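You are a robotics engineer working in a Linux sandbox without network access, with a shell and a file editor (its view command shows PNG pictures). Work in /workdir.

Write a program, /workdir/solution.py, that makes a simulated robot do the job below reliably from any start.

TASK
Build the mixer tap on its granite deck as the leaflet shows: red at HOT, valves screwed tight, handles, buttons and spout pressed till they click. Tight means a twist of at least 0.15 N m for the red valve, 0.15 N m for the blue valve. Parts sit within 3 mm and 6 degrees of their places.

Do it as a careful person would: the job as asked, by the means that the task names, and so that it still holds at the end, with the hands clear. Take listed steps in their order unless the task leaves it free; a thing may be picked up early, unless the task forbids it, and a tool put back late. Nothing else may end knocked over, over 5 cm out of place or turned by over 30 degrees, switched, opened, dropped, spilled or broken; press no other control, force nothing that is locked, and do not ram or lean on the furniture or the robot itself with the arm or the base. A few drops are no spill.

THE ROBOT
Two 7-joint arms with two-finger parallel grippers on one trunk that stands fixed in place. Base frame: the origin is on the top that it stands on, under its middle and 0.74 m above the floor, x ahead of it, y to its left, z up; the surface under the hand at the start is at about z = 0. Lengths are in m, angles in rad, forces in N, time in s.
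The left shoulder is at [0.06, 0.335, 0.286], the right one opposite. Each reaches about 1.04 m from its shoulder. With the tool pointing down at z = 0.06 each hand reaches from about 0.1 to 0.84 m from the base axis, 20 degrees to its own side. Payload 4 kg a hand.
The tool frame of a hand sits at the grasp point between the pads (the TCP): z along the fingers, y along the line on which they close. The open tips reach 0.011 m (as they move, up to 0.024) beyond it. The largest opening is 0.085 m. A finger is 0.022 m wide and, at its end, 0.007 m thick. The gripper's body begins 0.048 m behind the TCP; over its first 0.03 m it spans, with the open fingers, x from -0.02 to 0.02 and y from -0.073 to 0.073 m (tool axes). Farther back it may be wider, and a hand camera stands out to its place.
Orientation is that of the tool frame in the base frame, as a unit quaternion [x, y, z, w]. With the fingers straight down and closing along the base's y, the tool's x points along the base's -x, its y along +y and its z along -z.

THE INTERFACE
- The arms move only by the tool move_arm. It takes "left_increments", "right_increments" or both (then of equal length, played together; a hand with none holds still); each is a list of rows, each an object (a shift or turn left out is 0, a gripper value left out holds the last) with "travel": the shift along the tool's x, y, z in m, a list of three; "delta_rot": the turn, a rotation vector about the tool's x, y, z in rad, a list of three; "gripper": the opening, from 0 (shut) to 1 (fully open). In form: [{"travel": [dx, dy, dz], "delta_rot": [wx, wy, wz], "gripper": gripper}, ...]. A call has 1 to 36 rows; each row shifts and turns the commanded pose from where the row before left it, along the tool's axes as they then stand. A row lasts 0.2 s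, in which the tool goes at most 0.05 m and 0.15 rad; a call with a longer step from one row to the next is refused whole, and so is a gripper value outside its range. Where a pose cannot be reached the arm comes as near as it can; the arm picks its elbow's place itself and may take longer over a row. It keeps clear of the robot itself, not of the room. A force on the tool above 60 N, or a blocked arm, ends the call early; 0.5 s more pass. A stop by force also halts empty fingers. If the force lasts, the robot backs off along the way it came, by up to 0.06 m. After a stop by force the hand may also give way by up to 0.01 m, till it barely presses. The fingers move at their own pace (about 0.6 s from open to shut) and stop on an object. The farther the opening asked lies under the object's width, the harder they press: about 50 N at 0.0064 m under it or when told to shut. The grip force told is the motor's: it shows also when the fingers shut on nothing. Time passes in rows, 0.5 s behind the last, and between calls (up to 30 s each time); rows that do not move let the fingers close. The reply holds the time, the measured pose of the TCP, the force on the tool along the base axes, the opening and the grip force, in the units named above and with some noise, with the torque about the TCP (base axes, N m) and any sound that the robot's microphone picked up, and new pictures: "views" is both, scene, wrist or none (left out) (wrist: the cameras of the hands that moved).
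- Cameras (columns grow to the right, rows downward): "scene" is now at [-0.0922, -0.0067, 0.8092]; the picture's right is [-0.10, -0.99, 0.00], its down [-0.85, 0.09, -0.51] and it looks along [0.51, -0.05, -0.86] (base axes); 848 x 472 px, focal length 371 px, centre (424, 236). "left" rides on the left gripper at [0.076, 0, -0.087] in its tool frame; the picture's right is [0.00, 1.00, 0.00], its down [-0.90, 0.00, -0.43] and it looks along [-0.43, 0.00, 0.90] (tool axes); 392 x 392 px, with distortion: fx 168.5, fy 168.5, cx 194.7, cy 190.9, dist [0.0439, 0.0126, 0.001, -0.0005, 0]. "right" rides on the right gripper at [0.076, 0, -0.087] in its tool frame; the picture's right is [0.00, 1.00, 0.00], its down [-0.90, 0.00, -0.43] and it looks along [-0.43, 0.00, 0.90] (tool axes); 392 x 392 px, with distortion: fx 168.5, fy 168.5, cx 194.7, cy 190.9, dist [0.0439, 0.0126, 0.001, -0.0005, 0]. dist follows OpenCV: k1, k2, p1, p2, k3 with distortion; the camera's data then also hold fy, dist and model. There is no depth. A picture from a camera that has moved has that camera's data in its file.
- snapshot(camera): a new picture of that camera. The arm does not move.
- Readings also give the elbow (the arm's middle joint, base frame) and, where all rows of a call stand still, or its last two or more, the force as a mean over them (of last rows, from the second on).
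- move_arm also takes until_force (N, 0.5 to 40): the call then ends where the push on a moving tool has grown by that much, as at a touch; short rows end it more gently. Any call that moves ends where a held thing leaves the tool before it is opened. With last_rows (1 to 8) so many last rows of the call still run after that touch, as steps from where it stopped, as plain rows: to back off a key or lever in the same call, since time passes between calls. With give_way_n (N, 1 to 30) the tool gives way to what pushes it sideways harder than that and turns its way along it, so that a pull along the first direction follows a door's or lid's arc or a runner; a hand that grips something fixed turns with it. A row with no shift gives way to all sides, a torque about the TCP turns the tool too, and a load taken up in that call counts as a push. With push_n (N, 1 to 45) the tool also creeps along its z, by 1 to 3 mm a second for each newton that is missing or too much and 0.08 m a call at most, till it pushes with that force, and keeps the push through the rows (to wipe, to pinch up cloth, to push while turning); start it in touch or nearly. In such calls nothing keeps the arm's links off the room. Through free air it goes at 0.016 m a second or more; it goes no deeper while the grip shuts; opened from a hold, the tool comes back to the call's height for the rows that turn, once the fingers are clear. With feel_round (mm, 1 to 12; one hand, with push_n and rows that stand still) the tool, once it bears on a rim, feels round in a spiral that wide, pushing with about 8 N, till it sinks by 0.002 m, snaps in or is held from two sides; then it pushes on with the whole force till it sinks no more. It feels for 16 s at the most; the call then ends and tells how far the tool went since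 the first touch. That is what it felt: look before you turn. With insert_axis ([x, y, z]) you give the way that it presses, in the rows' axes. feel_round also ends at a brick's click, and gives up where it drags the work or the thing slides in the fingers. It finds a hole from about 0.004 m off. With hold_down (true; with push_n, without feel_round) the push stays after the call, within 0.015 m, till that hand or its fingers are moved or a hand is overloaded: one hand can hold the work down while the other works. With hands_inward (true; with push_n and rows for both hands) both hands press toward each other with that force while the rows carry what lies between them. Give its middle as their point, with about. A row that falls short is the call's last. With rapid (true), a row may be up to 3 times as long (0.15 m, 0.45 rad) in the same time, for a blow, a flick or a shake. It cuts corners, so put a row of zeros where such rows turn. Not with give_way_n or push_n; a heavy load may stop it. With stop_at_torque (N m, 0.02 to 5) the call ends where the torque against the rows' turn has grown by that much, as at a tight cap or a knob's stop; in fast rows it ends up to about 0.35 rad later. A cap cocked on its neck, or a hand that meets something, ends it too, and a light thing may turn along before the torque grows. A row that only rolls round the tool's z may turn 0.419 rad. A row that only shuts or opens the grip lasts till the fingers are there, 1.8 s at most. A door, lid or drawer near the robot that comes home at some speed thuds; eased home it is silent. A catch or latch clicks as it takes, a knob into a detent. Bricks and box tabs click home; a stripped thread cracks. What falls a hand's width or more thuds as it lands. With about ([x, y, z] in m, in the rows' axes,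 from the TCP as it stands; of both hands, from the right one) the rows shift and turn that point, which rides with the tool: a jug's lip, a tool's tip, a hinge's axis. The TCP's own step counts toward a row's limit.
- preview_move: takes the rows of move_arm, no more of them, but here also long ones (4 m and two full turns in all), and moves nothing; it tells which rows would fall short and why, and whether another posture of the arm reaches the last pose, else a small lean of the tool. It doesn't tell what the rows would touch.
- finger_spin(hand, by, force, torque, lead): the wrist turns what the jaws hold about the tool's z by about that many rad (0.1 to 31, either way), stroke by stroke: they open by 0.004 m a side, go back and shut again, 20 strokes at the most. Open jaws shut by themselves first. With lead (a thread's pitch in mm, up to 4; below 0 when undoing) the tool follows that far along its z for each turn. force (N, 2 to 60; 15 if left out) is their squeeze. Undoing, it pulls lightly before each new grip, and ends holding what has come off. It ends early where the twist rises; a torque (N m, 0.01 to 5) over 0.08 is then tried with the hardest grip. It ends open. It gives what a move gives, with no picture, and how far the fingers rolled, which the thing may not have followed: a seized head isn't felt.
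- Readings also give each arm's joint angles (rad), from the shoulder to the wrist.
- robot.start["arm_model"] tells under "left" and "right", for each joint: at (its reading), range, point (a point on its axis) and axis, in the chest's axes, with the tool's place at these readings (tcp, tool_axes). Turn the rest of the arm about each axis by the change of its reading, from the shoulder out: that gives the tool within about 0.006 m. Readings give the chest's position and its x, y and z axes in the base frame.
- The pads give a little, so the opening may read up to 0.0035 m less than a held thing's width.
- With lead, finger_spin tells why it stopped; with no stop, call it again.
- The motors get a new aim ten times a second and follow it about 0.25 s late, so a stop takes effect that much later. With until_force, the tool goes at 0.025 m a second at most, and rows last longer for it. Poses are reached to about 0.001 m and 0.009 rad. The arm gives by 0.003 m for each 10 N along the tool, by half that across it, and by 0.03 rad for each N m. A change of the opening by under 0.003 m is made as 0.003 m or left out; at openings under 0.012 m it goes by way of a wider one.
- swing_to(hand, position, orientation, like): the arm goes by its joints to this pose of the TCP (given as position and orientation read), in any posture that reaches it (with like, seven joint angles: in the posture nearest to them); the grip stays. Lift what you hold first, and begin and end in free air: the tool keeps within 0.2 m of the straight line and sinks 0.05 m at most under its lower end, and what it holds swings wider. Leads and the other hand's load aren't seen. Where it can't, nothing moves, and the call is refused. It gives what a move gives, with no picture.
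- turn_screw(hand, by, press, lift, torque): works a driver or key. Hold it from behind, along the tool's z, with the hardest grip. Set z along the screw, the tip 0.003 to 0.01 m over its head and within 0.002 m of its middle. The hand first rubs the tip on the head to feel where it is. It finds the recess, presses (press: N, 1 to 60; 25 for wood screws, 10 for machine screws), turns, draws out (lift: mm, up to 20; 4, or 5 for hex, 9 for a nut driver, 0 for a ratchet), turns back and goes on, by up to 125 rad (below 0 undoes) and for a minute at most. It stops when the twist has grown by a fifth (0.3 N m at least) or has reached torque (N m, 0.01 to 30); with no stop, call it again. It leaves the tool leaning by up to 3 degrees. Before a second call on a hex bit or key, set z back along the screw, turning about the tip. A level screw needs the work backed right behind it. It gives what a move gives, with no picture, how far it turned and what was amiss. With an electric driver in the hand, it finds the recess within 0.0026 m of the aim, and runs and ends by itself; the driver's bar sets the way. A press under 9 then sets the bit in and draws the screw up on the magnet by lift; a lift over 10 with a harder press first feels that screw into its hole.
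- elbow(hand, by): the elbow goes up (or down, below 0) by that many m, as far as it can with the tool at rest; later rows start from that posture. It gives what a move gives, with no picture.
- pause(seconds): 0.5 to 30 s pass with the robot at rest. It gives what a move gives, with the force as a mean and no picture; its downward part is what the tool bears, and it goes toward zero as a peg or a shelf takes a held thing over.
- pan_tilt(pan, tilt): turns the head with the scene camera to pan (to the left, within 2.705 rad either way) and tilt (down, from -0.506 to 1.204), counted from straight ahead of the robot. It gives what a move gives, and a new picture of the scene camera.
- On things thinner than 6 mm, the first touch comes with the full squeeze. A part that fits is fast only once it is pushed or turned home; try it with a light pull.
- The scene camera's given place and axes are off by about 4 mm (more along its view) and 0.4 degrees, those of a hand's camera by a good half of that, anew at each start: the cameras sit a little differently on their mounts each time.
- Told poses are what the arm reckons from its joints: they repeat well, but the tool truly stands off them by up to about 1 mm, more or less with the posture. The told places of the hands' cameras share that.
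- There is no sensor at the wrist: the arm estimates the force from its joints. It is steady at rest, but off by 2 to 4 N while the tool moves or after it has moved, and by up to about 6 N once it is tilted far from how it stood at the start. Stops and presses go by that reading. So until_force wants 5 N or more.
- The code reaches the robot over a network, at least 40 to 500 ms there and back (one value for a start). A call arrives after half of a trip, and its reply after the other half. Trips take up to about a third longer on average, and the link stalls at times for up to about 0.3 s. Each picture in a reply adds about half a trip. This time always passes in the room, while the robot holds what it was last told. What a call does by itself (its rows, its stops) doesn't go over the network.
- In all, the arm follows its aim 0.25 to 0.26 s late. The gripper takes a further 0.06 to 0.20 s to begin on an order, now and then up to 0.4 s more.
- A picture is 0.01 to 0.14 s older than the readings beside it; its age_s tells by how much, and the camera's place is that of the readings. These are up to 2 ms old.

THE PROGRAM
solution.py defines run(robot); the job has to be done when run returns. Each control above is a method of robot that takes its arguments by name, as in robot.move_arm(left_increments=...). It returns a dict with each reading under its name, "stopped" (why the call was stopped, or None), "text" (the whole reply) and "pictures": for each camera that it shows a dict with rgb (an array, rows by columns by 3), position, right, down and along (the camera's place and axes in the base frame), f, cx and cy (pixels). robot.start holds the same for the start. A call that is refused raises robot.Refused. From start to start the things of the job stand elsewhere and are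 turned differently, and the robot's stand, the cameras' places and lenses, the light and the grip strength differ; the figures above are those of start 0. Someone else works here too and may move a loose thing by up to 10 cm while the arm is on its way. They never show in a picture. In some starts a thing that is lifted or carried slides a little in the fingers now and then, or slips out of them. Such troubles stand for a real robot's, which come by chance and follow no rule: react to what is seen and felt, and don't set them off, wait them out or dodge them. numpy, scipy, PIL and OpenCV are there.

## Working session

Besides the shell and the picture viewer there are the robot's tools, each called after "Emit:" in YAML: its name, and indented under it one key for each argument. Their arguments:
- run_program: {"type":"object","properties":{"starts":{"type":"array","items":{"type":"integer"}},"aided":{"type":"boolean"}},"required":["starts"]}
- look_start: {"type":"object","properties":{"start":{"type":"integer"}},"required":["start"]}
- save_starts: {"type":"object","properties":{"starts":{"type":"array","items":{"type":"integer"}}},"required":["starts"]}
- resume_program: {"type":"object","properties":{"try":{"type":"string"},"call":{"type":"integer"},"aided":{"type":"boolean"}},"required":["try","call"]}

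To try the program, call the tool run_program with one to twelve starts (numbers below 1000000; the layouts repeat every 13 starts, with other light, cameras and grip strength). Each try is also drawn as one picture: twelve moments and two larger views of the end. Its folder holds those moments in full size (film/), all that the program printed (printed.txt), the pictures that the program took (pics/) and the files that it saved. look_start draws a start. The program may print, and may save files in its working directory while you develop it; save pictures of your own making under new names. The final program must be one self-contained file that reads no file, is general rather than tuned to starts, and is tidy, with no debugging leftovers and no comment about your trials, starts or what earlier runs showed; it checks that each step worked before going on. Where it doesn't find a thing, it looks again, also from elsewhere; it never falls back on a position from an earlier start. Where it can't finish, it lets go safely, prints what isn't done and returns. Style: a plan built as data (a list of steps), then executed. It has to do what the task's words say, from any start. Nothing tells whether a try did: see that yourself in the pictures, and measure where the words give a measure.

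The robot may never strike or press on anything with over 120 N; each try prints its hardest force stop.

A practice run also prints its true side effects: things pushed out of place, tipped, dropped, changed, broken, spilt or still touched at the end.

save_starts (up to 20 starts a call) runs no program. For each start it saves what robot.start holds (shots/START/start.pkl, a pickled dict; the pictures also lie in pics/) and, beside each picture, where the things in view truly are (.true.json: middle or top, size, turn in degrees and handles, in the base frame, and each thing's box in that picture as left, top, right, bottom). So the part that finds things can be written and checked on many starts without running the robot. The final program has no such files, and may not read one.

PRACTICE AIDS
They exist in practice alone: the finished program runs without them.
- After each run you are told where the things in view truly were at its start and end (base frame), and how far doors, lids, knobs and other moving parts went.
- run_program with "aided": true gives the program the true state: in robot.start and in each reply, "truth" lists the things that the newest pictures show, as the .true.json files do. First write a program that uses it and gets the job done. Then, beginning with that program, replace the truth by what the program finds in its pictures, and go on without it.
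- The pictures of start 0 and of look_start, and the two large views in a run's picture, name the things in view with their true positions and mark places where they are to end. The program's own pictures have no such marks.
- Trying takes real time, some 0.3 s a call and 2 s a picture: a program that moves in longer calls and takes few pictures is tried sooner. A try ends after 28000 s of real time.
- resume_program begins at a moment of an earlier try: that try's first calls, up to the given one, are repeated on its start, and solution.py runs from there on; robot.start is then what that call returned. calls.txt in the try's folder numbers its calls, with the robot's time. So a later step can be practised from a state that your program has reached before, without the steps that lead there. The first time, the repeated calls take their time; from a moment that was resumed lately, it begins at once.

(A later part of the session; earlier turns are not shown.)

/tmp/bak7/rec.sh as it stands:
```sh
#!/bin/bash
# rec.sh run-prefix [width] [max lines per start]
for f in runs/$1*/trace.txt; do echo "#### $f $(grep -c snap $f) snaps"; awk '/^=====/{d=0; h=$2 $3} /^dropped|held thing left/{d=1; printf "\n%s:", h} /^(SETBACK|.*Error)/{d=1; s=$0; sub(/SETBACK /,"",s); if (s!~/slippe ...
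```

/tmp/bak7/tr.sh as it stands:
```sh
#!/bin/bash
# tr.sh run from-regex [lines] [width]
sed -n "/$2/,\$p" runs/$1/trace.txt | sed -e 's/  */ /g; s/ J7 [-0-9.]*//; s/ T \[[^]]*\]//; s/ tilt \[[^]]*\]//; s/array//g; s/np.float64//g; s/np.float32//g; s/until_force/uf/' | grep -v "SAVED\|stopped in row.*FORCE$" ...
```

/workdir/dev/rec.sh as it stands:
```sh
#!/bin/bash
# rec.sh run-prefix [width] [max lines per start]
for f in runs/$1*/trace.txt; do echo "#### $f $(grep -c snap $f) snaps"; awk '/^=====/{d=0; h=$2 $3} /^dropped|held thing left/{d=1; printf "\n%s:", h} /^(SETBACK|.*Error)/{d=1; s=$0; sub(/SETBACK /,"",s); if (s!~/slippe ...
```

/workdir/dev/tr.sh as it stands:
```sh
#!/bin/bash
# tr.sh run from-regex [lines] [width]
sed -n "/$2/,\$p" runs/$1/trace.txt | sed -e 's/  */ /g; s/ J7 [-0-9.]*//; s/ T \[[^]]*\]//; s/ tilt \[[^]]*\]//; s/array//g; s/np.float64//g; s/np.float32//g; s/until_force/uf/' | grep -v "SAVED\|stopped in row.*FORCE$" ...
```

Emit:
run_program:
  starts: [61,62,64,65,66,67,68,70,71,72]
  aided: true

```text
start 61: the program ran to its end; ended at 579 s after 548 calls; force stops 0; side effects: none; picture: runs/032_start61/film.png
truly, at the start (base frame, m): granite tap deck middle [0.452, -0.141, 0.062], turned 128.0 degrees; cover plate middle [0.722, -0.363, 0.022], turned -133.0 degrees; flat rosette middle [0.701, -0.191, 0.014], turned 137.0 degrees; bell shroud middle [0.387, 0.129, 0.024], turned 135.0 degrees; spline sleeve middle [0.339, 0.177, 0.017], turned 135.0 degrees; flat rosette middle [0.651, -0.247, 0.014], turned 137.0 degrees; bell shroud middle [0.338, 0.079, 0.024], turned 135.0 degrees; spline sleeve middle [0.297, 0.134, 0.017], turned 135.0 degrees; tall spout collar middle [0.603, -0.315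, 0.024], turned 137.0 degrees; spout bush middle [0.582, -0.39, 0.014], turned 137.0 degrees; red valve middle [0.701, -0.289, 0.04], turned 137.0 degrees; cross handle middle [0.279, 0.032, 0.026], turned 135.0 degrees; red button middle [0.251, 0.18, 0.018], turned 135.0 degrees; blue valve middle [0.749, -0.238, 0.04], turned 137.0 degrees; cross handle middle [0.223, -0.025, 0.026], turned 135.0 degrees; blue button middle [0.291, 0.221, 0.018], turned 135.0 degrees
truly, at the end (base frame, m): granite tap deck middle [0.452, -0.141, 0.062], turned 128.0 degrees; cover plate middle [0.452, -0.141, 0.078], turned 128.0 degrees; flat rosette middle [0.701, -0.191, 0.014], turned 137.0 degrees; bell shroud middle [0.387, 0.129, 0.024], turned 135.0 degrees; spline sleeve middle [0.339, 0.177, 0.017], turned 135.0 degrees; flat rosette middle [0.65, -0.245, 0.014], turned 137.0 degrees; bell shroud middle [0.338, 0.079, 0.024], turned 135.0 degrees; spline sleeve middle [0.297, 0.134, 0.017], turned 135.0 degrees; tall spout collar middle [0.603, -0.315, 0.024], turned 137.0 degrees; spout bush middle [0.582, -0.39, 0.014], turned 137.0 degrees; red valve middle [0.063, 0.161, 0.012], turned 150.0 degrees; cross handle middle [0.279, 0.032, 0.026], turned 135.0 degrees; red button middle [0.251, 0.18, 0.018], turned 135.0 degrees; blue valve middle [0.749, -0.238, 0.04], turned 137.0 degrees; cross handle middle [0.223, -0.025, 0.026], turned 135.0 degrees; blue button middle [0.291, 0.221, 0.018], turned 135.0 degrees
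, in run
    job.carry_out(step)
    ~~~~~~~~~~~~~^^^^^^
  File "solution.py", line 2064, in carry_out
    proud = self.persist(step, self.place, step)
  File "solution.py", line 2060, in persist
    raise Stuck(f"{aim}: {trouble}")
<run_path>.Stuck: red valve (hot): no hand can carry the red valve

start 62: the program ran to its end; ended at 1741 s after 767 calls; force stops 0; side effects: mixer spout on the floor; picture: runs/032_start62/film.png
truly, at the start (base frame, m): granite tap deck middle [0.475, 0.042, 0.062], turned 93.0 degrees; cover plate middle [0.505, -0.333, 0.022], turned 176.0 degrees; flat rosette middle [0.626, -0.211, 0.014], turned 86.0 degrees; bell shroud middle [0.614, 0.273, 0.024], turned 89.0 degrees; spline sleeve middle [0.616, 0.341, 0.017], turned 89.0 degrees; flat rosette middle [0.552, -0.205, 0.014], turned 86.0 degrees; bell shroud middle [0.544, 0.275, 0.024], turned 89.0 degrees; spline sleeve middle [0.556, 0.342, 0.017], turned 89.0 degrees; tall spout collar middle [0.469, -0.21, 0.024], turned 86.0 degrees; spout bush middle [0.397, -0.239, 0.014], turned 86.0 degrees; red valve middle [0.55, -0.271, 0.04], turned 86.0 degrees; cross handle middle [0.469, 0.285, 0.026], turned 89.0 degrees; red button middle [0.557, 0.407, 0.018], turned 89.0 degrees; blue valve middle [0.619, -0.276, 0.04], turned 86.0 degrees; cross handle middle [0.389, 0.287, 0.026], turned 89.0 degrees; blue button middle [0.614, 0.406, 0.018], turned 89.0 degrees
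truly, at the end (base frame, m): granite tap deck middle [0.475, 0.042, 0.062], turned 93.0 degrees; cover plate middle [0.475, 0.041, 0.078], turned -88.0 degrees; flat rosette middle [0.48, -0.047, 0.088], turned 175.0 degrees; bell shroud middle [0.48, -0.048, 0.108], turned 2.0 degrees; flat rosette middle [0.472, 0.132, 0.088], turned 151.0 degrees; bell shroud middle [0.472, 0.131, 0.108], turned -1.0 degrees; tall spout collar middle [0.476, 0.041, 0.098], turned 149.0 degrees; spout bush middle [0.475, 0.041, 0.118], turned 146.0 degrees; cross handle middle [0.479, -0.048, 0.14], turned 2.0 degrees; red button middle [0.479, -0.048, 0.159], turned 2.0 degrees; cross handle middle [0.471, 0.132, 0.14], turned 93.0 degrees; blue button middle [0.471, 0.132, 0.159], turned 2.0 degrees; swan neck spout middle [1.601, -0.096, -0.726], turned -56.0 degrees; handle board middle [0.501, 0.345, 0.016], turned 89.0 degrees
truly, parts that move: small carcass door turns from 0 (shut) to 100 (open) degrees: 0 at the start, 0 to 0 on the way, 0 at the end
tion.py", line 1806, in next_part
    self.recover(missing)
    ~~~~~~~~~~~~^^^^^^^^^
  File "solution.py", line 1619, in recover
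    part = self.search(kind)
  File "solution.py", line 1615, in search
    raise Stuck(f"the {kind.name}: it is not found")
<run_path>.Stuck: the spout: it is not found

start 64: the program ran to its end; ended at 2805 s after 1299 calls; force stops 0; side effects: none; picture: runs/032_start64/film.png
truly, at the start (base frame, m): granite tap deck middle [0.427, -0.119, 0.062], turned 126.0 degrees; cover plate middle [0.721, -0.336, 0.022], turned -131.0 degrees; flat rosette middle [0.696, -0.165, 0.014], turned 139.0 degrees; bell shroud middle [0.373, 0.136, 0.024], turned 135.0 degrees; spline sleeve middle [0.325, 0.184, 0.017], turned 135.0 degrees; flat rosette middle [0.647, -0.221, 0.014], turned 139.0 degrees; bell shroud middle [0.323, 0.087, 0.024], turned 135.0 degrees; spline sleeve middle [0.282, 0.142, 0.017], turned 135.0 degrees; tall spout collar middle [0.601, -0.29, 0.024], turned 139.0 degrees; spout bush middle [0.581, -0.366, 0.014], turned 139.0 degrees; red valve middle [0.698, -0.263, 0.04], turned 139.0 degrees; cross handle middle [0.264, 0.04, 0.026], turned 135.0 degrees; red button middle [0.237, 0.189, 0.018], turned 135.0 degrees; blue valve middle [0.744, -0.21, 0.04], turned 139.0 degrees; cross handle middle [0.207, -0.016, 0.026], turned 135.0 degrees; blue button middle [0.277, 0.229, 0.018], turned 135.0 degrees
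truly, at the end (base frame, m): granite tap deck middle [0.427, -0.119, 0.062], turned 126.0 degrees; cover plate middle [0.426, -0.119, 0.078], turned 126.0 degrees; flat rosette middle [0.481, -0.191, 0.088], turned 97.0 degrees; bell shroud middle [0.481, -0.192, 0.108], turned 67.0 degrees; flat rosette middle [0.374, -0.046, 0.088], turned -143.0 degrees; bell shroud middle [0.373, -0.046, 0.108], turned -173.0 degrees; tall spout collar middle [0.427, -0.118, 0.098], turned 97.0 degrees; cross handle middle [0.48, -0.191, 0.14], turned 36.0 degrees; red button middle [0.48, -0.191, 0.159], turned 34.0 degrees; cross handle middle [0.374, -0.046, 0.14], turned -144.0 degrees; blue button middle [0.374, -0.046, 0.159], turned 156.0 degrees; swan neck spout middle [0.145, 0.091, 0.091], turned 135.0 degrees; mixer tap leaflet middle [0.328, -0.351, 0.133], turned 135.0 degrees
truly, parts that move: small carcass door turns from 0 (shut) to 100 (open) degrees: 0 at the start, 0 to 0 on the way, 0 at the end
ution.py", line 1806, in next_part
    self.recover(missing)
    ~~~~~~~~~~~~^^^^^^^^^
  File "solution.py", line 1619, in recover
    part = self.search(kind)
  File "solution.py", line 1615, in search
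    raise Stuck(f"the {kind.name}: it is not found")
<run_path>.Stuck: the bush: it is not found

start 65: the program ran to its end; ended at 1455 s after 668 calls; force stops 0; side effects: none; picture: runs/032_start65/film.png
truly, at the start (base frame, m): granite tap deck middle [0.437, -0.135, 0.062], turned 124.0 degrees; cover plate middle [0.725, -0.352, 0.022], turned -139.0 degrees; flat rosette middle [0.723, -0.18, 0.014], turned 131.0 degrees; bell shroud middle [0.368, 0.144, 0.024], turned 133.0 degrees; spline sleeve middle [0.322, 0.193, 0.017], turned 133.0 degrees; flat rosette middle [0.667, -0.229, 0.014], turned 131.0 degrees; bell shroud middle [0.317, 0.096, 0.024], turned 133.0 degrees; spline sleeve middle [0.278, 0.152, 0.017], turned 133.0 degrees; tall spout collar middle [0.612, -0.291, 0.024], turned 131.0 degrees; spout bush middle [0.582, -0.363, 0.014], turned 131.0 degrees; red valve middle [0.712, -0.277, 0.04], turned 131.0 degrees; cross handle middle [0.257, 0.05, 0.026], turned 133.0 degrees; red button middle [0.234, 0.199, 0.018], turned 133.0 degrees; blue valve middle [0.765, -0.231, 0.04], turned 131.0 degrees; cross handle middle [0.199, -0.005, 0.026], turned 133.0 degrees; blue button middle [0.275, 0.239, 0.018], turned 133.0 degrees
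truly, at the end (base frame, m): granite tap deck middle [0.437, -0.135, 0.062], turned 124.0 degrees; cover plate middle [0.437, -0.135, 0.078], turned 125.0 degrees; flat rosette middle [0.489, -0.209, 0.088], turned 93.0 degrees; bell shroud middle [0.488, -0.208, 0.108], turned 108.0 degrees; flat rosette middle [0.386, -0.061, 0.088], turned -143.0 degrees; bell shroud middle [0.386, -0.061, 0.108], turned 154.0 degrees; tall spout collar middle [0.437, -0.134, 0.098], turned 93.0 degrees; spout bush middle [0.437, -0.134, 0.118], turned 123.0 degrees; cross handle middle [0.488, -0.209, 0.14], turned 34.0 degrees; red button middle [0.488, -0.209, 0.159], turned 36.0 degrees; cross handle middle [0.386, -0.061, 0.14], turned 124.0 degrees; blue button middle [0.386, -0.061, 0.159], turned 81.0 degrees; swan neck spout middle [0.472, -0.11, 0.184], turned 125.0 degrees; mixer tap leaflet middle [0.334, -0.363, 0.133], turned 133.0 degrees

start 66: the program ran to its end; ended at 1962 s after 907 calls; force stops 0; side effects: none; picture: runs/032_start66/film.png
truly, at the start (base frame, m): granite tap deck middle [0.441, -0.174, 0.062], turned 134.0 degrees; cover plate middle [0.712, -0.401, 0.022], turned -126.0 degrees; flat rosette middle [0.673, -0.233, 0.014], turned 144.0 degrees; bell shroud middle [0.374, 0.062, 0.024], turned 133.0 degrees; spline sleeve middle [0.327, 0.112, 0.017], turned 133.0 degrees; flat rosette middle [0.628, -0.294, 0.014], turned 144.0 degrees; bell shroud middle [0.323, 0.014, 0.024], turned 133.0 degrees; spline sleeve middle [0.283, 0.071, 0.017], turned 133.0 degrees; tall spout collar middle [0.589, -0.366, 0.024], turned 144.0 degrees; spout bush middle [0.575, -0.443, 0.014], turned 144.0 degrees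; red valve middle [0.683, -0.33, 0.04], turned 144.0 degrees; cross handle middle [0.263, -0.031, 0.026], turned 133.0 degrees; red button middle [0.239, 0.118, 0.018], turned 133.0 degrees; blue valve middle [0.725, -0.274, 0.04], turned 144.0 degrees; cross handle middle [0.205, -0.087, 0.026], turned 133.0 degrees; blue button middle [0.28, 0.157, 0.018], turned 133.0 degrees
truly, at the end (base frame, m): granite tap deck middle [0.44, -0.174, 0.062], turned 135.0 degrees; cover plate middle [0.44, -0.174, 0.078], turned 135.0 degrees; flat rosette middle [0.503, -0.239, 0.088], turned 74.0 degrees; bell shroud middle [0.503, -0.238, 0.108], turned 44.0 degrees; flat rosette middle [0.376, -0.11, 0.088], turned 135.0 degrees; bell shroud middle [0.377, -0.11, 0.108], turned 115.0 degrees; tall spout collar middle [0.44, -0.175, 0.098], turned 104.0 degrees; spout bush middle [0.439, -0.174, 0.118], turned 105.0 degrees; cross handle middle [0.503, -0.238, 0.14], turned 44.0 degrees; red button middle [0.503, -0.238, 0.159], turned 15.0 degrees; cross handle middle [0.377, -0.11, 0.14], turned 44.0 degrees; blue button middle [0.377, -0.11, 0.159], turned 43.0 degrees; swan neck spout middle [0.47, -0.144, 0.184], turned 135.0 degrees; mixer tap leaflet middle [0.318, -0.466, 0.133], turned 136.0 degrees
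truly, parts that move: small carcass door turns from 0 (shut) to 100 (open) degrees: 0 at the start, 0 to 0 on the way, 0 at the end

start 67: the program ran to its end; ended at 1346 s after 574 calls; force stops 0; side effects: mixer valve blue on the floor; picture: runs/032_start67/film.png
truly, at the start (base frame, m): granite tap deck middle [0.459, 0.005, 0.062], turned 69.0 degrees; cover plate middle [0.445, -0.396, 0.022], turned 173.0 degrees; flat rosette middle [0.572, -0.28, 0.014], turned 83.0 degrees; bell shroud middle [0.565, 0.217, 0.024], turned 90.0 degrees; spline sleeve middle [0.565, 0.285, 0.017], turned 90.0 degrees; flat rosette middle [0.498, -0.271, 0.014], turned 83.0 degrees; bell shroud middle [0.495, 0.217, 0.024], turned 90.0 degrees; spline sleeve middle [0.505, 0.285, 0.017], turned 90.0 degrees; tall spout collar middle [0.415, -0.272, 0.024], turned 83.0 degrees; spout bush middle [0.341, -0.298, 0.014], turned 83.0 degrees; red valve middle [0.493, -0.337, 0.04], turned 83.0 degrees; cross handle middle [0.42, 0.225, 0.026], turned 90.0 degrees; red button middle [0.505, 0.35, 0.018], turned 90.0 degrees; blue valve middle [0.562, -0.345, 0.04], turned 83.0 degrees; cross handle middle [0.34, 0.225, 0.026], turned 90.0 degrees; blue button middle [0.562, 0.35, 0.018], turned 90.0 degrees
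truly, at the end (base frame, m): granite tap deck middle [0.459, 0.005, 0.062], turned 69.0 degrees; cover plate middle [0.459, 0.006, 0.078], turned -111.0 degrees; flat rosette middle [0.573, -0.28, 0.014], turned 83.0 degrees; bell shroud middle [0.565, 0.217, 0.024], turned 90.0 degrees; spline sleeve middle [0.565, 0.285, 0.017], turned 90.0 degrees; flat rosette middle [0.498, -0.27, 0.014], turned 83.0 degrees; bell shroud middle [0.495, 0.217, 0.024], turned 90.0 degrees; spline sleeve middle [0.505, 0.285, 0.017], turned 90.0 degrees; tall spout collar middle [0.416, -0.271, 0.024], turned 83.0 degrees; spout bush middle [0.343, -0.297, 0.014], turned 84.0 degrees; red valve middle [0.426, -0.079, 0.116], turned 128.0 degrees; cross handle middle [0.42, 0.225, 0.026], turned 90.0 degrees; red button middle [0.505, 0.35, 0.018], turned 90.0 degrees; blue valve middle [1.305, -1.032, -0.728], turned -110.0 degrees; cross handle middle [0.34, 0.225, 0.026], turned 90.0 degrees; blue button middle [0.562, 0.35, 0.018], turned 90.0 degrees
truly, parts that move: small carcass door turns from 0 (shut) to 100 (open) degrees: 0 at the start, 0 to 0 on the way, 0 at the end
py", line 1806, in next_part
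    self.recover(missing)
    ~~~~~~~~~~~~^^^^^^^^^
  File "solution.py", line 1619, in recover
    part = self.search(kind)
  File "solution.py", line 1615, in search
    raise Stuck(f"the {kind.name}: it is not found")
<run_path>.Stuck: the blue valve: it is not found

start 68: the program ran to its end; ended at 1579 s after 658 calls; force stops 0; side effects: none; picture: runs/032_start68/film.png
truly, at the start (base frame, m): granite tap deck middle [0.454, -0.142, 0.062], turned 125.0 degrees; cover plate middle [0.74, -0.372, 0.022], turned -138.0 degrees; flat rosette middle [0.737, -0.2, 0.014], turned 132.0 degrees; bell shroud middle [0.395, 0.12, 0.024], turned 131.0 degrees; spline sleeve middle [0.35, 0.171, 0.017], turned 131.0 degrees; flat rosette middle [0.681, -0.25, 0.014], turned 132.0 degrees; bell shroud middle [0.342, 0.073, 0.024], turned 131.0 degrees; spline sleeve middle [0.305, 0.131, 0.017], turned 131.0 degrees; tall spout collar middle [0.627, -0.312, 0.024], turned 132.0 degrees; spout bush middle [0.598, -0.385, 0.014], turned 132.0 degrees; red valve middle [0.727, -0.297, 0.04], turned 132.0 degrees; cross handle middle [0.28, 0.03, 0.026], turned 131.0 degrees; red button middle [0.262, 0.18, 0.018], turned 131.0 degrees; blue valve middle [0.779, -0.251, 0.04], turned 132.0 degrees; cross handle middle [0.22, -0.023, 0.026], turned 131.0 degrees; blue button middle [0.305, 0.218, 0.018], turned 131.0 degrees
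truly, at the end (base frame, m): granite tap deck middle [0.454, -0.142, 0.062], turned 125.0 degrees; cover plate middle [0.454, -0.143, 0.078], turned 125.0 degrees; flat rosette middle [0.506, -0.217, 0.088], turned 64.0 degrees; bell shroud middle [0.506, -0.216, 0.108], turned 34.0 degrees; flat rosette middle [0.402, -0.068, 0.088], turned -146.0 degrees; bell shroud middle [0.403, -0.068, 0.108], turned -176.0 degrees; tall spout collar middle [0.454, -0.142, 0.098], turned 94.0 degrees; spout bush middle [0.454, -0.142, 0.118], turned 124.0 degrees; cross handle middle [0.505, -0.216, 0.14], turned 34.0 degrees; red button middle [0.505, -0.216, 0.159], turned 3.0 degrees; cross handle middle [0.402, -0.069, 0.14], turned 124.0 degrees; blue button middle [0.402, -0.069, 0.159], turned -95.0 degrees; swan neck spout middle [0.489, -0.119, 0.184], turned 124.0 degrees; mixer tap leaflet middle [0.269, -0.292, 0.133], turned 131.0 degrees

start 70: the program ran to its end; ended at 162 s after 85 calls; force stops 0; side effects: none; picture: runs/032_start70/film.png
truly, at the start (base frame, m): granite tap deck middle [0.475, 0.1, 0.062], turned 97.0 degrees; cover plate middle [0.478, -0.293, 0.022], turned -174.0 degrees; flat rosette middle [0.576, -0.151, 0.014], turned 96.0 degrees; bell shroud middle [0.565, 0.317, 0.024], turned 90.0 degrees; spline sleeve middle [0.565, 0.385, 0.017], turned 90.0 degrees; flat rosette middle [0.501, -0.159, 0.014], turned 96.0 degrees; bell shroud middle [0.495, 0.317, 0.024], turned 90.0 degrees; spline sleeve middle [0.505, 0.385, 0.017], turned 90.0 degrees; tall spout collar middle [0.421, -0.179, 0.024], turned 96.0 degrees; spout bush middle [0.355, -0.221, 0.014], turned 96.0 degrees; red valve middle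 [0.511, -0.224, 0.04], turned 96.0 degrees; cross handle middle [0.42, 0.325, 0.026], turned 90.0 degrees; red button middle [0.505, 0.45, 0.018], turned 90.0 degrees; blue valve middle [0.581, -0.217, 0.04], turned 96.0 degrees; cross handle middle [0.34, 0.325, 0.026], turned 90.0 degrees; blue button middle [0.562, 0.45, 0.018], turned 90.0 degrees
truly, at the end (base frame, m): granite tap deck middle [0.475, 0.1, 0.062], turned 97.0 degrees; cover plate middle [0.483, -0.178, 0.035], turned -138.0 degrees; flat rosette middle [0.576, -0.151, 0.014], turned 96.0 degrees; bell shroud middle [0.565, 0.317, 0.024], turned 90.0 degrees; spline sleeve middle [0.565, 0.385, 0.017], turned 90.0 degrees; flat rosette middle [0.501, -0.159, 0.014], turned 96.0 degrees; bell shroud middle [0.495, 0.317, 0.024], turned 90.0 degrees; spline sleeve middle [0.505, 0.385, 0.017], turned 90.0 degrees; tall spout collar middle [0.421, -0.179, 0.024], turned 96.0 degrees; spout bush middle [0.355, -0.221, 0.014], turned 96.0 degrees; red valve middle [0.511, -0.224, 0.04], turned 96.0 degrees; cross handle middle [0.42, 0.325, 0.026], turned 90.0 degrees; red button middle [0.505, 0.45, 0.018], turned 90.0 degrees; blue valve middle [0.581, -0.217, 0.04], turned 96.0 degrees; cross handle middle [0.34, 0.325, 0.026], turned 90.0 degrees; blue button middle [0.562, 0.45, 0.018], turned 90.0 degrees
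n
    job.carry_out(step)
    ~~~~~~~~~~~~~^^^^^^
  File "solution.py", line 2064, in carry_out
    proud = self.persist(step, self.place, step)
  File "solution.py", line 2060, in persist
    raise Stuck(f"{aim}: {trouble}")
<run_path>.Stuck: cover plate (middle): no hand can carry the cover plate

start 71: the simulator could not run this start; take another

start 72: the program ran to its end; ended at 1351 s after 701 calls; force stops 0; side effects: none; picture: runs/032_start72/film.png
truly, at the start (base frame, m): granite tap deck middle [0.504, 0.089, 0.062], turned 103.0 degrees; cover plate middle [0.458, -0.279, 0.022], turned -176.0 degrees; flat rosette middle [0.561, -0.141, 0.014], turned 94.0 degrees; bell shroud middle [0.557, 0.326, 0.024], turned 89.0 degrees; spline sleeve middle [0.559, 0.394, 0.017], turned 89.0 degrees; flat rosette middle [0.486, -0.146, 0.014], turned 94.0 degrees; bell shroud middle [0.487, 0.327, 0.024], turned 89.0 degrees; spline sleeve middle [0.499, 0.395, 0.017], turned 89.0 degrees; tall spout collar middle [0.405, -0.162, 0.024], turned 94.0 degrees; spout bush middle [0.337, -0.201, 0.014], turned 94.0 degrees; red valve middle [0.493, -0.212, 0.04], turned 94.0 degrees; cross handle middle [0.413, 0.336, 0.026], turned 89.0 degrees; red button middle [0.5, 0.46, 0.018], turned 89.0 degrees; blue valve middle [0.563, -0.207, 0.04], turned 94.0 degrees; cross handle middle [0.333, 0.338, 0.026], turned 89.0 degrees; blue button middle [0.557, 0.459, 0.018], turned 89.0 degrees
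truly, at the end (base frame, m): granite tap deck middle [0.471, 0.176, 0.062], turned 107.0 degrees; cover plate middle [0.471, 0.175, 0.078], turned -73.0 degrees; flat rosette middle [0.498, 0.089, 0.088], turned 167.0 degrees; bell shroud middle [0.498, 0.089, 0.108], turned 17.0 degrees; spline sleeve middle [0.497, 0.09, 0.131], turned 13.0 degrees; flat rosette middle [0.446, 0.261, 0.088], turned 167.0 degrees; bell shroud middle [0.445, 0.262, 0.108], turned 16.0 degrees; spline sleeve middle [0.446, 0.261, 0.131], turned -38.0 degrees; tall spout collar middle [0.405, -0.162, 0.024], turned 94.0 degrees; spout bush middle [0.337, -0.201, 0.014], turned 94.0 degrees; red valve middle [0.497, 0.089, 0.116], turned 167.0 degrees; cross handle middle [0.428, -0.057, 0.017], turned 165.0 degrees; red button middle [0.485, 0.493, 0.018], turned 95.0 degrees; cross handle middle [0.304, 0.006, 0.017], turned 122.0 degrees; blue button middle [0.542, 0.498, 0.018], turned 95.0 degrees; swan neck spout middle [0.352, 0.476, 0.091], turned 95.0 degrees
ution.py", line 2065, in carry_out
    self.persist(step, getattr(self, step.finish), step, proud)
    ~~~~~~~~~~~~^^^^^^^^^^^^^^^^^^^^^^^^^^^^^^^^^^^^^^^^^^^^^^^
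  File "solution.py", line 2060, in persist
    raise Stuck(f"{aim}: {trouble}")
<run_path>.Stuck: cross handle (hot): it does not click
```

```bash
cd /workdir; dev/rec.sh 032 330 9; grep -c dropped runs/032*/trace.txt | tr '\n' ' '; grep -h "^dropped" runs/032*/trace.txt | tr '\n' ' '
```

```text
#### runs/032_start61/trace.txt 0 snaps

redvalve: s.36@93 [0 -0 0]t90 P(r c9.73 l-0.01,-0.01 t93) s.42@92 [-0 -0 0]t90 !no hand can carry the red valve s.41@91 [-0 -0 0]t90 !no hand can carry the red valve s.38@91 [-0 0 0]t90 !no hand can carry the red valve s.38@93 [-0 -0 0]t90 !no hand can carry the red valve s.41@91 [-0 -0 0]t90 !no hand can carry the red valve s.4
#### runs/032_start62/trace.txt 4 snaps

bluevalve: s.33@111 [-1 -1 0]t104 s.35@106 [0 -0 0]t104 P(r c12.47 l-0.01,-0.01 t106) s.32@101 [-0 -0 -0]t101 P(r c2.55 l-0.68,0.85 t0) s.61@0 [0 0 -0]t0 P(r c0.08 l0.0,0 t0) !it is not where it was s.63@0 [-0 0 -0]t0 P(r c0.11 l0.0,0 t0) !it is not where it was s.6@0 [-0 0 -1]t0 P(r c0.07 l0.0,0 t0)
rosette(cold): s.57@0 [-0 0 -0]t0 s.58@0 [-0 0 -0]t0 P(r c0.06 l0.0,0 t0)
crosshandle: s.12@168 [87 43 79]t0 s.12@68 [-5 -90 -54]t0 s.2@0 [-2 1 0 ]t0 s.31@0 [-1 1 -0]t0 P(l c0.46 l0.0,-0 t0) !it is not where it was s.56@0 [-0 0 -0]t0 P(r c0.08 l0.0,0 t0) !it is not where it was s.44@17 [-3 -2 3]t0 P(r c3.15 l0.11,-0.15 t8) s.6@2 [0 0 0]t0 P(r c0.08 l0.0,0 t0)
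spout(middle): s.11@99 [1121 -743 269]t93 s s.13@19 [-984 -970 -512]t93
#### runs/032_start64/trace.txt 4 snaps

coverplate: P(r c0.23 l-0.0,-0 t0) !it is not where it was s.68@0 [-0 0 -0]t0 P(r c0.23 l0.0,0 t0)
bush(middle): s.0@0 s.24@90 s.27@93 s.0@93 A s.0@0 A s.0@0 A s.0@0 s.21@73 s.24@69 s.2@89 s.22@87 s.0@93 A s.14@87 s.0@91 s.0@73 s.0@84 A s.2@89 s.25@72 s.18@89 s.26@71 s.18@0 s.15@61 s.21@71 s.23@68 A A A s.35@89 P(r c1.62 l0.75,-0.65 t0) !the fingers did not close on it s.0@98 s.12@79 A s.22@68 s.19@70 A s.0@67 s.0@72 s.0@77 s
#### runs/032_start65/trace.txt 5 snaps
 !it is not where it was s.58@0 [0 0 -0]t0 s.59@0 [-0 0 -0]t0 P(r c0.26 l0.0,0 t0)
crosshandle: s.05@180 [-6 -7 6]t67 s.0@79 [100 26 56]t67 s.32@66 [0 0 0]t67 P(l c1.82 l0.83,-0.18 t0) s.33@0 [0 0 0]t0 P(l c0.25 l0.0,0 t0)
bluebutton: s.69@0 [-0 0 -0]t0 P(r c0.19 l0.0,-0 t0)
spout(middle): s.64@90 [-0 1 0]t90 s.62@90 [-0 0 0]t90 P(r c11.92 l-0.01,-0.01 t90) s.75@93 [-0 0 0]t93 s.81@93 [0 0 0]t93 P(l c1.71 l-0.68,0.77 t0) P(l c0.88 l-0.05,0 t0)
#### runs/032_start66/trace.txt 5 snaps
 s.58@0 [0 -0 0]t0 P(r c0 l0.0,0 t0)
shroud(cold): s.52@0 [0 -0 0]t0 P(r c0.57 l0.0,0 t0)
redbutton: s.6@35 [-0 -0 0]t42 s.59@33 [-0 -0 -0]t42 P(r c0.26 l0.23,-0.34 t0) s.69@0 [0 0 1]t0 P(r c0 l0.0,0 t0)
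bush(middle): s.0@0 [0 0 0]t0 s.66@0 [0 -0 1 ]t0 s.68@1 [0 0 1 ]t0 P(r c0.14 l0.0,0 t0)
spout(middle): s.47@95 [0 -0 1]t95 s.53@96 [1 -1 1 ]t95 P(l c2.48 l-0.68,0 t0) !the hand met something on its wa s.43@93 [-1 -3 2]t95 s.56@95 [0 -0 1]t95 P(l c3.32 l0.83,-0.63 t0) !the hand met something on its wa s.46@94 [0 -1 1]t96 s.54@96 [1 -0 1]t96 P(l c5.48 l-0.68,0 t0) !the hand met something on its wa s.5@96 [1 0 1]t96 s
#### runs/032_start67/trace.txt 0 snaps

coverplate: P(r c2.84 l0.33,0.34 t0)
bluevalve: s.34@93 [0 -0 -0]t90 s.34@90 [1 0 -0]t90 P(l c9 l0.11,0.11 t90)
bluevalve: s.21@110 [1058 1147 -429]t90 s.18@109 [664 1335 591 ]t90 s.08@70 A A s.1@114 A s.15@83 [717 -1031 -870]t90 s.19@33 [1031 1154 -363]t90 s.22@0 s.18@108 s.18@107 s.11@23 [1484 141 -306]t90 s.16@21 s.17@84 s.2@110 A s.13@108 A A A s.12@66 [420 841 -874]t90 s.1@108 [585 -859 772]t90 s.12@58 [1110 582 285]t90 s.12@68 [494 
#### runs/032_start68/trace.txt 5 snaps

bluebutton: s.45@87 [0 -0 -0]t90 s.43@89 [0 -0 -0]t90 P(l c1.62 l-0.68,0.72 t0) s.74@0 [0 0 0]t0 P(l c0.02 l0.0,-0 t0) !it is not where it was s.76@0 [0 0 0]t0 P(l c0.02 l0.0,-0 t0)
spout(middle): s.67@93 [0 0 0]t93 s.66@93 [1 0 0]t93 P(r c11.39 l-0.01,-0.01 t93) s.44@93 [0 1 0 ]t93 s.47@92 [1 0 0]t93 P(r c11.65 l0.11,0.11 t92) s.66@92 [-0 1 -0]t93 s.65@93 [0 0 0]t93 P(l c1.73 l-0.59,0.84 t0) P(r c0.41 l-0.05,0 t0)
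#### runs/032_start70/trace.txt 0 snaps

coverplate: !no hand can carry the cover plat !no hand can carry the cover plat !no hand can carry the cover plat !no hand can carry the cover plat !no hand can carry the cover plat !no hand can carry the cover plat !no hand can carry the cover plat !no hand can carry the cover plat !no hand can carry the cover plat
#### runs/032_start72/trace.txt 0 snaps

bluevalve: s.25@102 [0 0 1]t98 P(l c8.39 l-0.01,-0.01 t102) s.4@94 [-0 0 -0]t90 P(r c1.61 l-0.68,0.78 t0) s.54@0 [0 0 -0]t0 P(r c0 l0.0,0 t0) !it is not where it was s.82@0 [-0 -0 -0]t0 s.82@0 [-0 -0 -0]t0 P(l c0.27 l0.0,-0 t0) !the hand met something on its wa s.32@0 [-0 -0 0]t0 P(l c0.26 l0.0,0 t0)
crosshandle: s.3@79 [0 0 -0]t81 s.31@79 [0 0 -0]t81 P(l c9 l-0.13,-0.13 t79) s.35@65 [0 0 -0]t66 P(l c1.72 l0.75,-0.28 t0) s.34@0 [-0 0 0]t0 P(l c0.26 l0.0,0 t0)
crosshandle: !it does not click !it does not click !it does not click !it does not click !it does not click !it does not click !it does not click !it does not click !it does not click !it does not click
runs/032_start61/trace.txt:1 runs/032_start62/trace.txt:3 runs/032_start64/trace.txt:2 runs/032_start65/trace.txt:3 runs/032_start66/trace.txt:3 runs/032_start67/trace.txt:2 runs/032_start68/trace.txt:2 runs/032_start70/trace.txt:0 runs/032_start72/trace.txt:2 dropped 1 dropped 0 dropped 3 dropped 14 dropped 3 dropped 3 dropped 3 dropped -1 dropped 0 dropped 2 dropped 2 dropped 2 dropped 2 dropped 14 dropped 4 dropped 3 dropped 3 dropped 10 
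```

```bash
cd /workdir; dev/tr.sh 032_start70 "===== cover" 22 170 | tail -14; dev/tr.sh 032_start61 "^plan right cost 9.73" 14 150;  python3 - <<'EOF'
import pickle
L=pickle.load(open('runs/032_start70/log.pkl','rb')); print(len(L))
EOF
```

```text
65 125.1 R 1 [ 478.2 -292.5 38.5] yaw -174.3 F [0.1, -0.1, 0.0] w 0.0721 0.0 
66 126.9 R 1 [0.0] [ 478.4 -292.2 38.8] yaw -174.3 F [1.0, 0.3, 0.5] w 0.056 46.7 
67 128.1 R 2 [ 479. -292.6 69.1] yaw -174.3 F [-0.3, -1.2, -3.9] w 0.056 46.4 
68 130.5 R 19 [ 476.9 -139.6 139.4] yaw -135.7 F [0.8, 0.0, 0.2] w 0.0 0.0 pic29 
 >> stopped in row 8 (right hand): the held thing left the tool
69 132.2 R 1 [72.0] [ 476.7 -139.7 139.2] yaw -135.8 F [1.7, 0.3, 0.5] w 0.0721 0.0 
70 133.9 R 5 [ 477. -139. 189.2] yaw -135.8 F [0.0, -1.4, -0.9] w 0.0721 0.1 pic30 
deck [ 0.8 1.4 -0.5] r[-0. 0. -1.8]
seen 0.42
71 136.1 R 6 [34.0] [474.2 101.8 160.8] yaw -135.6 F [-1.0, -1.2, -1.0] w 0.034 0.1 
72 138.1 R 6 {'uf': 12} [475. 100.1 132.2] yaw -135.6 F [0.7, 0.1, 1.0] w 0.034 0.2 
73 139.0 R 1 [34.0] [474.9 100.1 132.5] yaw -135.6 F [0.6, 0.1, 0.9] w 0.034 0.1 
74 141.8 R 10 {'uf': 6} [476.3 101.3 103.5] yaw -135.6 F [-0.6, 0.3, 0.3] w 0.034 0.0 
touched -4.2
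plan right cost 9.73 lean -0.01 -0.01 to tilt 93 [ 77. 186.2 14.5] room 3.5
79 163.9 R 12 [69.5] [ 641.5 -284.7 84.2] yaw -96.0 F [1.8, -1.9, -2.2] w 0.0701 0.0 
80 166.5 R 10 {'uf': 10} [ 641.9 -282.8 39.2] yaw -96.0 F [0.1, -3.0, 4.0] w 0.0701 0.2 
81 167.4 R 1 [ 644.4 -283.3 38.1] yaw -96.0 F [1.8, -1.9, 5.9] w 0.0708 2.5 
82 169.1 R 1 [0.0] [ 646.4 -283.6 42.5] yaw -95.6 F [3.5, -1.9, 12.4] w 0.0559 47.5 
83 170.2 R 2 [ 641.4 -283. 62. ] yaw -95.6 F [-0.2, -1.5, -0.7] w 0.0559 46.9 
84 177.6 R 30 [ 61.7 162.3 63.6] yaw -30.1 F [1.6, -3.1, -0.9] w 0.0559 47.7 
85 180.3 R 10 {'uf': 5} [ 63.1 161.8 33.6] yaw -30.1 F [-0.5, -2.3, 0.0] w 0.0559 47.3 
86 181.3 R 1 [71.9] [ 63.1 161.9 33.5] yaw -30.1 F [-0.5, -2.8, -0.6] w 0.072 0.0 
87 183.2 R 6 [ 63.4 162.5 94.4] yaw -30.3 F [0.8, -4.0, -1.4] w 0.072 0.2 pic30 
89 188.7 R 23 [85.0] [ 81.1 153.3 101.1] yaw 154.8 F [-0.8, -1.6, -0.9] w 0.0847 0.1 pic31 
91 191.7 R 11 [85.0] [ 76.4 176.6 95.6] yaw -131.0 F [2.2, -2.1, -0.1] w 0.0847 0.2 pic32 
93 195.2 R 13 [85.0] [ 50.2 177.1 96. ] yaw -50.1 F [0.1, -2.3, -1.8] w 0.0847 0.1 pic33 
95 198.3 R 11 [85.0] [ 45. 153.6 96.1] yaw 24.2 F [1.2, -1.1, -0.3] w 0.0847 0.1 pic34 
34
```

```bash
cd /workdir; dev/tr.sh 032_start72 "===== cross handle" 130 140 | grep -v "\[85.0\]\|swing_to\|^A \|^B \|pan_tilt" | head -64
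```

```text
===== cross handle (hot)
plan left cost 2.21 lean 0.34 0.34 to tilt 0 [497.1 89.2 123.2] room 1.8
384 826.1 L 7 [346.4 362.4 109. ] yaw 134.4 F [1.7, 0.6, -2.1] w 0.0112 0.1 pic96 
385 828.1 L 5 [52.5] [405.5 342.7 78.6] yaw 132.5 F [0.9, -0.1, -1.2] w 0.0528 0.1 pic97 
truth TRUE [23.5 0.4 0.3] yaw 8 tilt 0
386 830.0 L 6 {'uf': 10} [406.2 342.8 64. ] yaw 132.0 F [0.1, 1.2, -2.0] w 0.0528 0.1 
387 831.3 L 4 [405.5 342.3 113.4] yaw 131.9 F [0.1, 0.8, -2.5] w 0.0528 0.1 
SETBACK the hand met something on its way down
study [411. 336.5 0. ] 4 ((0.32), 0, ([410. , 359.3, 25.2]), 'TRUE [-0. -0.3 0.8] yaw 1 tilt 0')
plan left cost 0.26 lean 0.0 0.0 to tilt 0 [497.1 89.2 123.2] room 8.9
398 855.8 L 24 [344.2 376.4 139.9] yaw 138.2 F [1.7, -0.3, 0.4] w 0.0851 0.1 pic102 
399 857.3 L 4 [52.5] [409.7 357.9 76. ] yaw 140.2 F [0.1, 0.6, -1.0] w 0.0524 0.1 pic103 
truth TRUE [-0.7 0.6 0.3] yaw -1 tilt 0
400 859.1 L 6 {'uf': 10} [410.8 358.6 49.3] yaw 140.2 F [1.3, -1.4, 0.3] w 0.0524 0.0 
401 859.9 L 1 [410.6 358.7 44.5] yaw 140.2 F [0.2, -0.4, -1.2] w 0.0524 0.0 
402 861.0 L 1 [0.0] [410.9 358.6 45.5] yaw 140.2 F [0.1, -1.0, -0.9] w 0.0367 40.5 
403 862.0 L 2 [411.3 358.8 75.1] yaw 140.2 F [0.4, 0.2, -2.3] w 0.0367 41.2 
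404 865.5 L 12 [42.5] [497.2 89.1 189.3] yaw 151.6 F [1.7, 0.8, -0.4] w 0.0429 0.1 
405 866.7 L 1 [0.0] [497.1 89.1 189.5] yaw 151.6 F [1.8, 0.8, -0.3] w 0.0 29.9 
dropped 10
406 867.5 L 1 [497.1 89.1 189.4] yaw 151.6 F [1.8, 0.8, -0.2] w 0.0 29.1 pic104 
407 868.7 L 1 [52.5] [497.1 89.1 189.4] yaw 151.6 F [1.8, 0.7, -0.2] w 0.0524 0.1 
408 870.2 L 5 [497.2 89.6 239.9] yaw 151.6 F [1.0, 0.7, -2.3] w 0.0524 0.1 pic105 
deck [0.1 0.7 0.1] r[ 0. 0. -0.1]
seen 0.38
409 871.7 L 1 [13.0] [497. 89.6 204.3] yaw 151.6 F [1.2, -1.2, -0.2] w 0.0123 0.0 
410 872.9 L 3 {'uf': 12} [496.8 89.8 193.8] yaw 151.6 F [0.9, 1.5, -0.4] w 0.0123 0.0 
411 873.6 L 1 [13.0] [497.1 89.7 194.3] yaw 151.6 F [1.1, 1.5, -0.3] w 0.0123 0.1 
412 875.4 L 6 {'uf': 6} [496.8 90.1 176.4] yaw 151.6 F [-0.4, -0.5, 0.1] w 0.0123 0.1 
touched 44.8
413 877.0 L 5 {'uf': 8} [497. 89.9 167.4] yaw 151.6 F [-0.8, 1.3, 0.0] w 0.0123 0.0 
pressed -14.2
414 877.8 L 1 [13.0] [497.1 90.2 193.6] yaw 151.6 F [1.3, -0.1, -2.7] w 0.0123 0.0 
415 878.5 L 1 [496.9 89.7 204.3] yaw 151.6 F [0.8, 0.0, -2.9] w 0.0123 0.1 
SETBACK it slipped out of the fingers
study [497.4 89. 73.2] 4 ((0.3), 79, ([501.8, 145.3, 99.1]), 'TRUE [ 0.5 0.4 -0.5] yaw -17 tilt 81')
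study [501.8 145.3 73.2] 4 ((0.31), 79, ([501.7, 145. , 99.5]), 'TRUE [ 0.8 0.2 -0.4] yaw -14 tilt 81')
432 923.1 L 6 [500.8 164.9 380.6] yaw -88.5 F [1.7, 0.6, -0.6] w 0.0851 0.1 
plan left cost 9.8 lean -0.13 -0.13 to tilt 79 [345. -64.5 13.1] room -0.3
436 941.4 L 12 [48.5] [499.2 138. 164.9] yaw 69.3 F [0.8, 0.6, -0.2] w 0.0493 0.0 
437 944.0 L 10 {'uf': 10} [500.5 139.8 120. ] yaw 69.2 F [1.5, -1.0, 0.6] w 0.0493 0.3 
438 944.7 L 1 [498.7 138.9 115.3] yaw 69.3 F [0.7, 0.1, 1.1] w 0.0493 0.1 
439 946.4 L 1 [0.0] [499. 138.1 116.3] yaw 69.1 F [3.5, -1.5, 0.3] w 0.0268 39.5 
440 947.4 L 2 [499. 137.9 144.6] yaw 69.0 F [5.3, -2.7, -3.0] w 0.0268 39.2 
441 950.7 L 13 [345.2 -54.5 61.8] yaw 90.0 F [1.8, 0.1, -2.3] w 0.0268 39.6 
442 952.7 L 9 {'uf': 5} [345.2 -54.3 43.3] yaw 89.9 F [0.4, 0.2, -1.0] w 0.0268 40.0 
443 953.9 L 1 [52.5] [345.2 -54.3 43.2] yaw 89.9 F [0.6, -0.2, -1.3] w 0.0528 0.0 
444 955.5 L 5 [345. -53.8 94. ] yaw 90.0 F [2.2, 0.7, -1.9] w 0.0528 0.1 pic115 
study [345.2 -47.5 0. ] 4 ((0.35), 65, ([331.7, -41.2, 19. ]), 'TRUE [ 0.5 0.5 -0.1] yaw 42 tilt 66')
453 976.3 L 7 [355.6 -29.3 379.8] yaw -118.6 F [1.1, 0.9, -0.9] w 0.0847 0.2 
plan left cost 1.72 lean 0.75 -0.28 to tilt 0 [429. -57. 0.] room 18.1
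457 994.6 L 16 [48.5] [335.2 -30. 80. ] yaw 66.4 F [-1.6, -0.1, 0.1] w 0.0488 0.1 
458 997.2 L 10 {'uf': 10} [337.1 -29.9 33.7] yaw 66.6 F [-0.4, 0.0, -2.0] w 0.0488 0.2 
459 998.0 L 1 [336.9 -30.2 29.1] yaw 66.1 F [-0.1, 0.5, -0.6] w 0.0488 0.2 
460 999.6 L 1 [0.0] [336.8 -30.3 30.2] yaw 66.2 F [0.3, 0.6, 0.0] w 0.0372 40.0 
461 1000.6 L 2 [336.5 -30.1 59.7] yaw 66.1 F [0.3, -0.8, -3.0] w 0.0372 40.5 
462 1004.8 L 18 [431.4 -60.1 62.8] yaw 119.8 F [1.6, -0.1, -1.5] w 0.0372 41.0 
463 1007.2 L 9 {'uf': 5} [431. -60.4 35.5] yaw 119.7 F [1.7, -0.4, 1.2] w 0.0372 40.3 
464 1008.2 L 1 [53.2] [431. -60.3 35.4] yaw 119.7 F [2.0, -0.8, 0.7] w 0.0532 0.1 
465 1009.7 L 5 [430.3 -60.3 85.4] yaw 119.7 F [0.7, -0.1, -1.8] w 0.0532 0.1 pic121 
study [429. -56.9 0. ] 4 ((0.34), 0, ([428.5, -56.7, 16.2]), 'TRUE [-0.4 0.3 0.8] yaw 4 tilt 0')
plan left cost 0.26 lean 0.0 0.0 to tilt 0 [496.9 89.9 123.2] room 14.5
476 1033.3 L 18 [267.5 358.5 153.2] yaw 135.4 F [1.2, -0.3, -1.6] w 0.0851 0.1 pic126 
477 1034.9 L 5 [52.5] [330.6 341.4 76.3] yaw 136.3 F [-0.2, -0.3, -1.3] w 0.0524 0.2 pic127 
```

```bash
cd /workdir; grep -n "deck score\|^deck \[ *-\?[0-9][0-9]\|^deck None" runs/032_start72/trace.txt | head; dev/tr.sh 032_start72 "^plan left cost 8.39" 12 150; dev/tr.sh 032_start72 "^plan right cost 1.61" 12 150;  dev/tr.sh 032_start72 "^384 " 5 100 | grep "^[AB]";  dev/tr.sh 032_start72 "^477 " 30 140 | cut -c1-140 | tail -26; grep -n "F \[[^]]*[0-9][0-9]\.[0-9]" runs/032_start72/trace.txt | grep -v "until_force\|finger_spin\|push_n" | head -5 | cut -c1-170
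```

```text
6:deck score 0.46
17:deck [504.5  89.4  73.2] r[  0.   -0.  228.2] 0.74
455:deck score 0.21
457:deck [10.3  2.7 -0.5] r[ 0.   0.  26.6]
plan left cost 8.39 lean -0.01 -0.01 to tilt 102 [342. -75.4 17.7] room 7.9
144 334.8 L 18 [38.5] [525.1 -91.8 83.3] yaw 115.8 F [1.5, -0.5, -1.7] w 0.0385 0.0 
145 337.4 L 10 {'uf': 10} [524.9 -91.1 35.9] yaw 115.8 F [2.3, -0.2, 0.8] w 0.0385 0.0 
146 338.1 L 1 [524.8 -91.1 32. ] yaw 115.7 F [0.6, 1.8, 1.4] w 0.0385 0.0 
147 339.3 L 1 [0.0] [524.7 -91.4 32.7] yaw 115.7 F [0.2, 2.5, 3.1] w 0.0284 40.9 
148 340.3 L 2 [525.5 -90.9 62.9] yaw 115.8 F [0.3, 1.1, -1.5] w 0.0284 40.7 
149 343.3 L 12 [342.4 -57.7 60.3] yaw 89.7 F [1.2, -0.1, -1.3] w 0.0284 40.9 
150 345.8 L 9 {'uf': 5} [342.6 -57. 32.5] yaw 89.8 F [1.1, 0.4, 0.8] w 0.0284 41.0 
151 346.8 L 1 [44.4] [342.5 -58.3 32.3] yaw 89.8 F [0.4, -1.2, -0.1] w 0.0449 0.0 
152 348.6 L 6 [342.6 -57.9 93.5] yaw 89.8 F [1.1, -0.2, -2.4] w 0.0449 0.1 pic44 
154 351.4 L 11 [85.0] [323.2 -51.2 96.1] yaw 11.8 F [0.9, 0.4, 1.2] w 0.0847 0.0 pic45 
156 354.3 L 11 [85.0] [341.2 -67.9 96.7] yaw 86.4 F [-0.6, 0.0, -0.6] w 0.0847 0.1 pic46 
plan right cost 1.61 lean -0.68 0.78 to tilt 0 [351. 21. 0.] room 17.2
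165 385.1 R 14 [38.5] [341.6 -46.4 75.5] yaw -89.8 F [-1.1, -0.1, 1.8] w 0.0392 0.1 
166 387.4 R 9 {'uf': 10} [343.4 -46.5 31.7] yaw -89.7 F [-1.0, -0.4, 1.8] w 0.0392 0.0 
167 388.2 R 1 [342. -46.3 27.6] yaw -89.3 F [-0.4, -0.7, 1.3] w 0.0392 0.0 
168 389.4 R 1 [0.0] [341.9 -46.2 27.6] yaw -89.3 F [-0.4, -0.6, 1.8] w 0.0284 40.7 
169 390.3 R 2 [342.2 -46.4 57.9] yaw -89.3 F [1.0, -0.2, 0.8] w 0.0284 40.9 
170 393.7 R 14 [350.9 5.2 58.5] yaw -90.2 F [0.0, -0.7, -3.1] w 0.0284 40.8 
171 396.1 R 9 {'uf': 5} [351.3 5.7 30.3] yaw -90.1 F [-0.2, -0.4, -0.5] w 0.0284 40.8 
172 397.3 R 1 [44.4] [351.2 4.9 30.2] yaw -90.2 F [-0.2, -0.2, -1.3] w 0.044 0.2 
173 399.1 R 6 [351.5 4.3 91.2] yaw -90.1 F [0.1, -1.1, -2.4] w 0.044 0.1 pic50 
175 404.4 R 23 [85.0] [360.5 3.5 96. ] yaw 116.5 F [-0.5, -0.4, -0.7] w 0.0851 0.0 pic51 
177 407.3 R 11 [85.0] [371.4 25.3 96.1] yaw -168.7 F [-0.7, 0.0, 0.5] w 0.0851 0.0 pic52 
A [-1.3 2.1 0. ] r[ -0. -0. -31.7] 0.41
B [1.7 0.5 0. ] r[-0. -0. 0.3] 0.33 AB [ 0.2 0.2 -0. ] r[ 0. 0. -11.5] 0.39
479 1037.5 L 1 [331.9 341.9 45. ] yaw 137.3 F [0.3, 0.8, -0.1] w 0.0524 0.4 
480 1039.0 L 1 [0.0] [332. 341.8 45.1] yaw 137.3 F [0.5, 0.2, 0.1] w 0.0405 40.8 
481 1040.1 L 2 [332. 341.9 75.1] yaw 137.3 F [0.6, -0.3, -3.3] w 0.0405 41.1 
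482 1043.3 L 13 [497. 89.6 190. ] yaw 151.6 F [0.7, -0.5, -2.3] w 0.0405 40.3 pic128 
deck [-0.2 -0.6 0.1] r[0. 0. 0.8]
483 1044.4 L 2 [496.6 89.2 181.3] yaw 151.6 F [0.5, -0.3, -1.0] w 0.0405 41.2 
484 1045.2 L 1 [496.7 89.2 181.7] yaw 151.6 F [0.5, -0.4, -1.0] w 0.0405 40.6 
485 1046.8 L 7 {'uf': 6} [496.6 90. 170.1] yaw 151.6 F [0.3, -0.6, -2.5] w 0.0405 40.7 
foot 60.9
486 1052.7 L 3 {'push_n': 10, 'feel_round': 5} [490.3 92.3 153.9] yaw 151.8 F [0.1, 0.6, 0.6] w 0.0381 40.9 
 >> the left tool went since the first touch: [-0.005, 0.0024, -0.0102] | stopped in row 3 (left hand): it sank and bears again, or is held 
felt 44.7
487 1055.0 L 12 {'uf': 26} [490.4 92.2 153.8] yaw 151.9 F [-1.5, -0.2, -0.6] w 0.0381 40.3 
proud -5.4
488 1056.0 L 1 [54.1] [490.4 92.2 153.7] yaw 151.9 F [-0.4, -0.4, -1.7] w 0.0539 0.0 
 >> heard: thud
489 1057.3 L 4 [491.2 92. 195.4] yaw 151.9 F [-0.3, 1.0, -1.8] w 0.0539 0.1 pic129 
deck [0.5 0.1 0.1] r[ 0. 0. -0.4]
seen 0.38
490 1058.8 L 1 [13.0] [497.1 90.2 203.9] yaw 151.8 F [0.7, -0.4, -0.4] w 0.0128 0.1 
491 1059.9 L 3 {'uf': 12} [498. 89.7 193. ] yaw 151.8 F [-0.6, -1.4, -0.7] w 0.0128 0.0 
492 1060.7 L 1 [13.0] [498. 89.7 193.4] yaw 151.8 F [-0.7, -1.3, -0.4] w 0.0128 0.2 
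493 1062.5 L 6 {'uf': 6} [496.5 89.5 177.5] yaw 151.8 F [1.1, 1.0, -0.2] w 0.0128 0.1 
touched 45.9
494 1066.8 L 15 {'uf': 34} [497.9 89.2 161.5] yaw 151.8 F [-3.9, 2.8, 23.2] w 0.0224 4.1 
pressed -20.1
```

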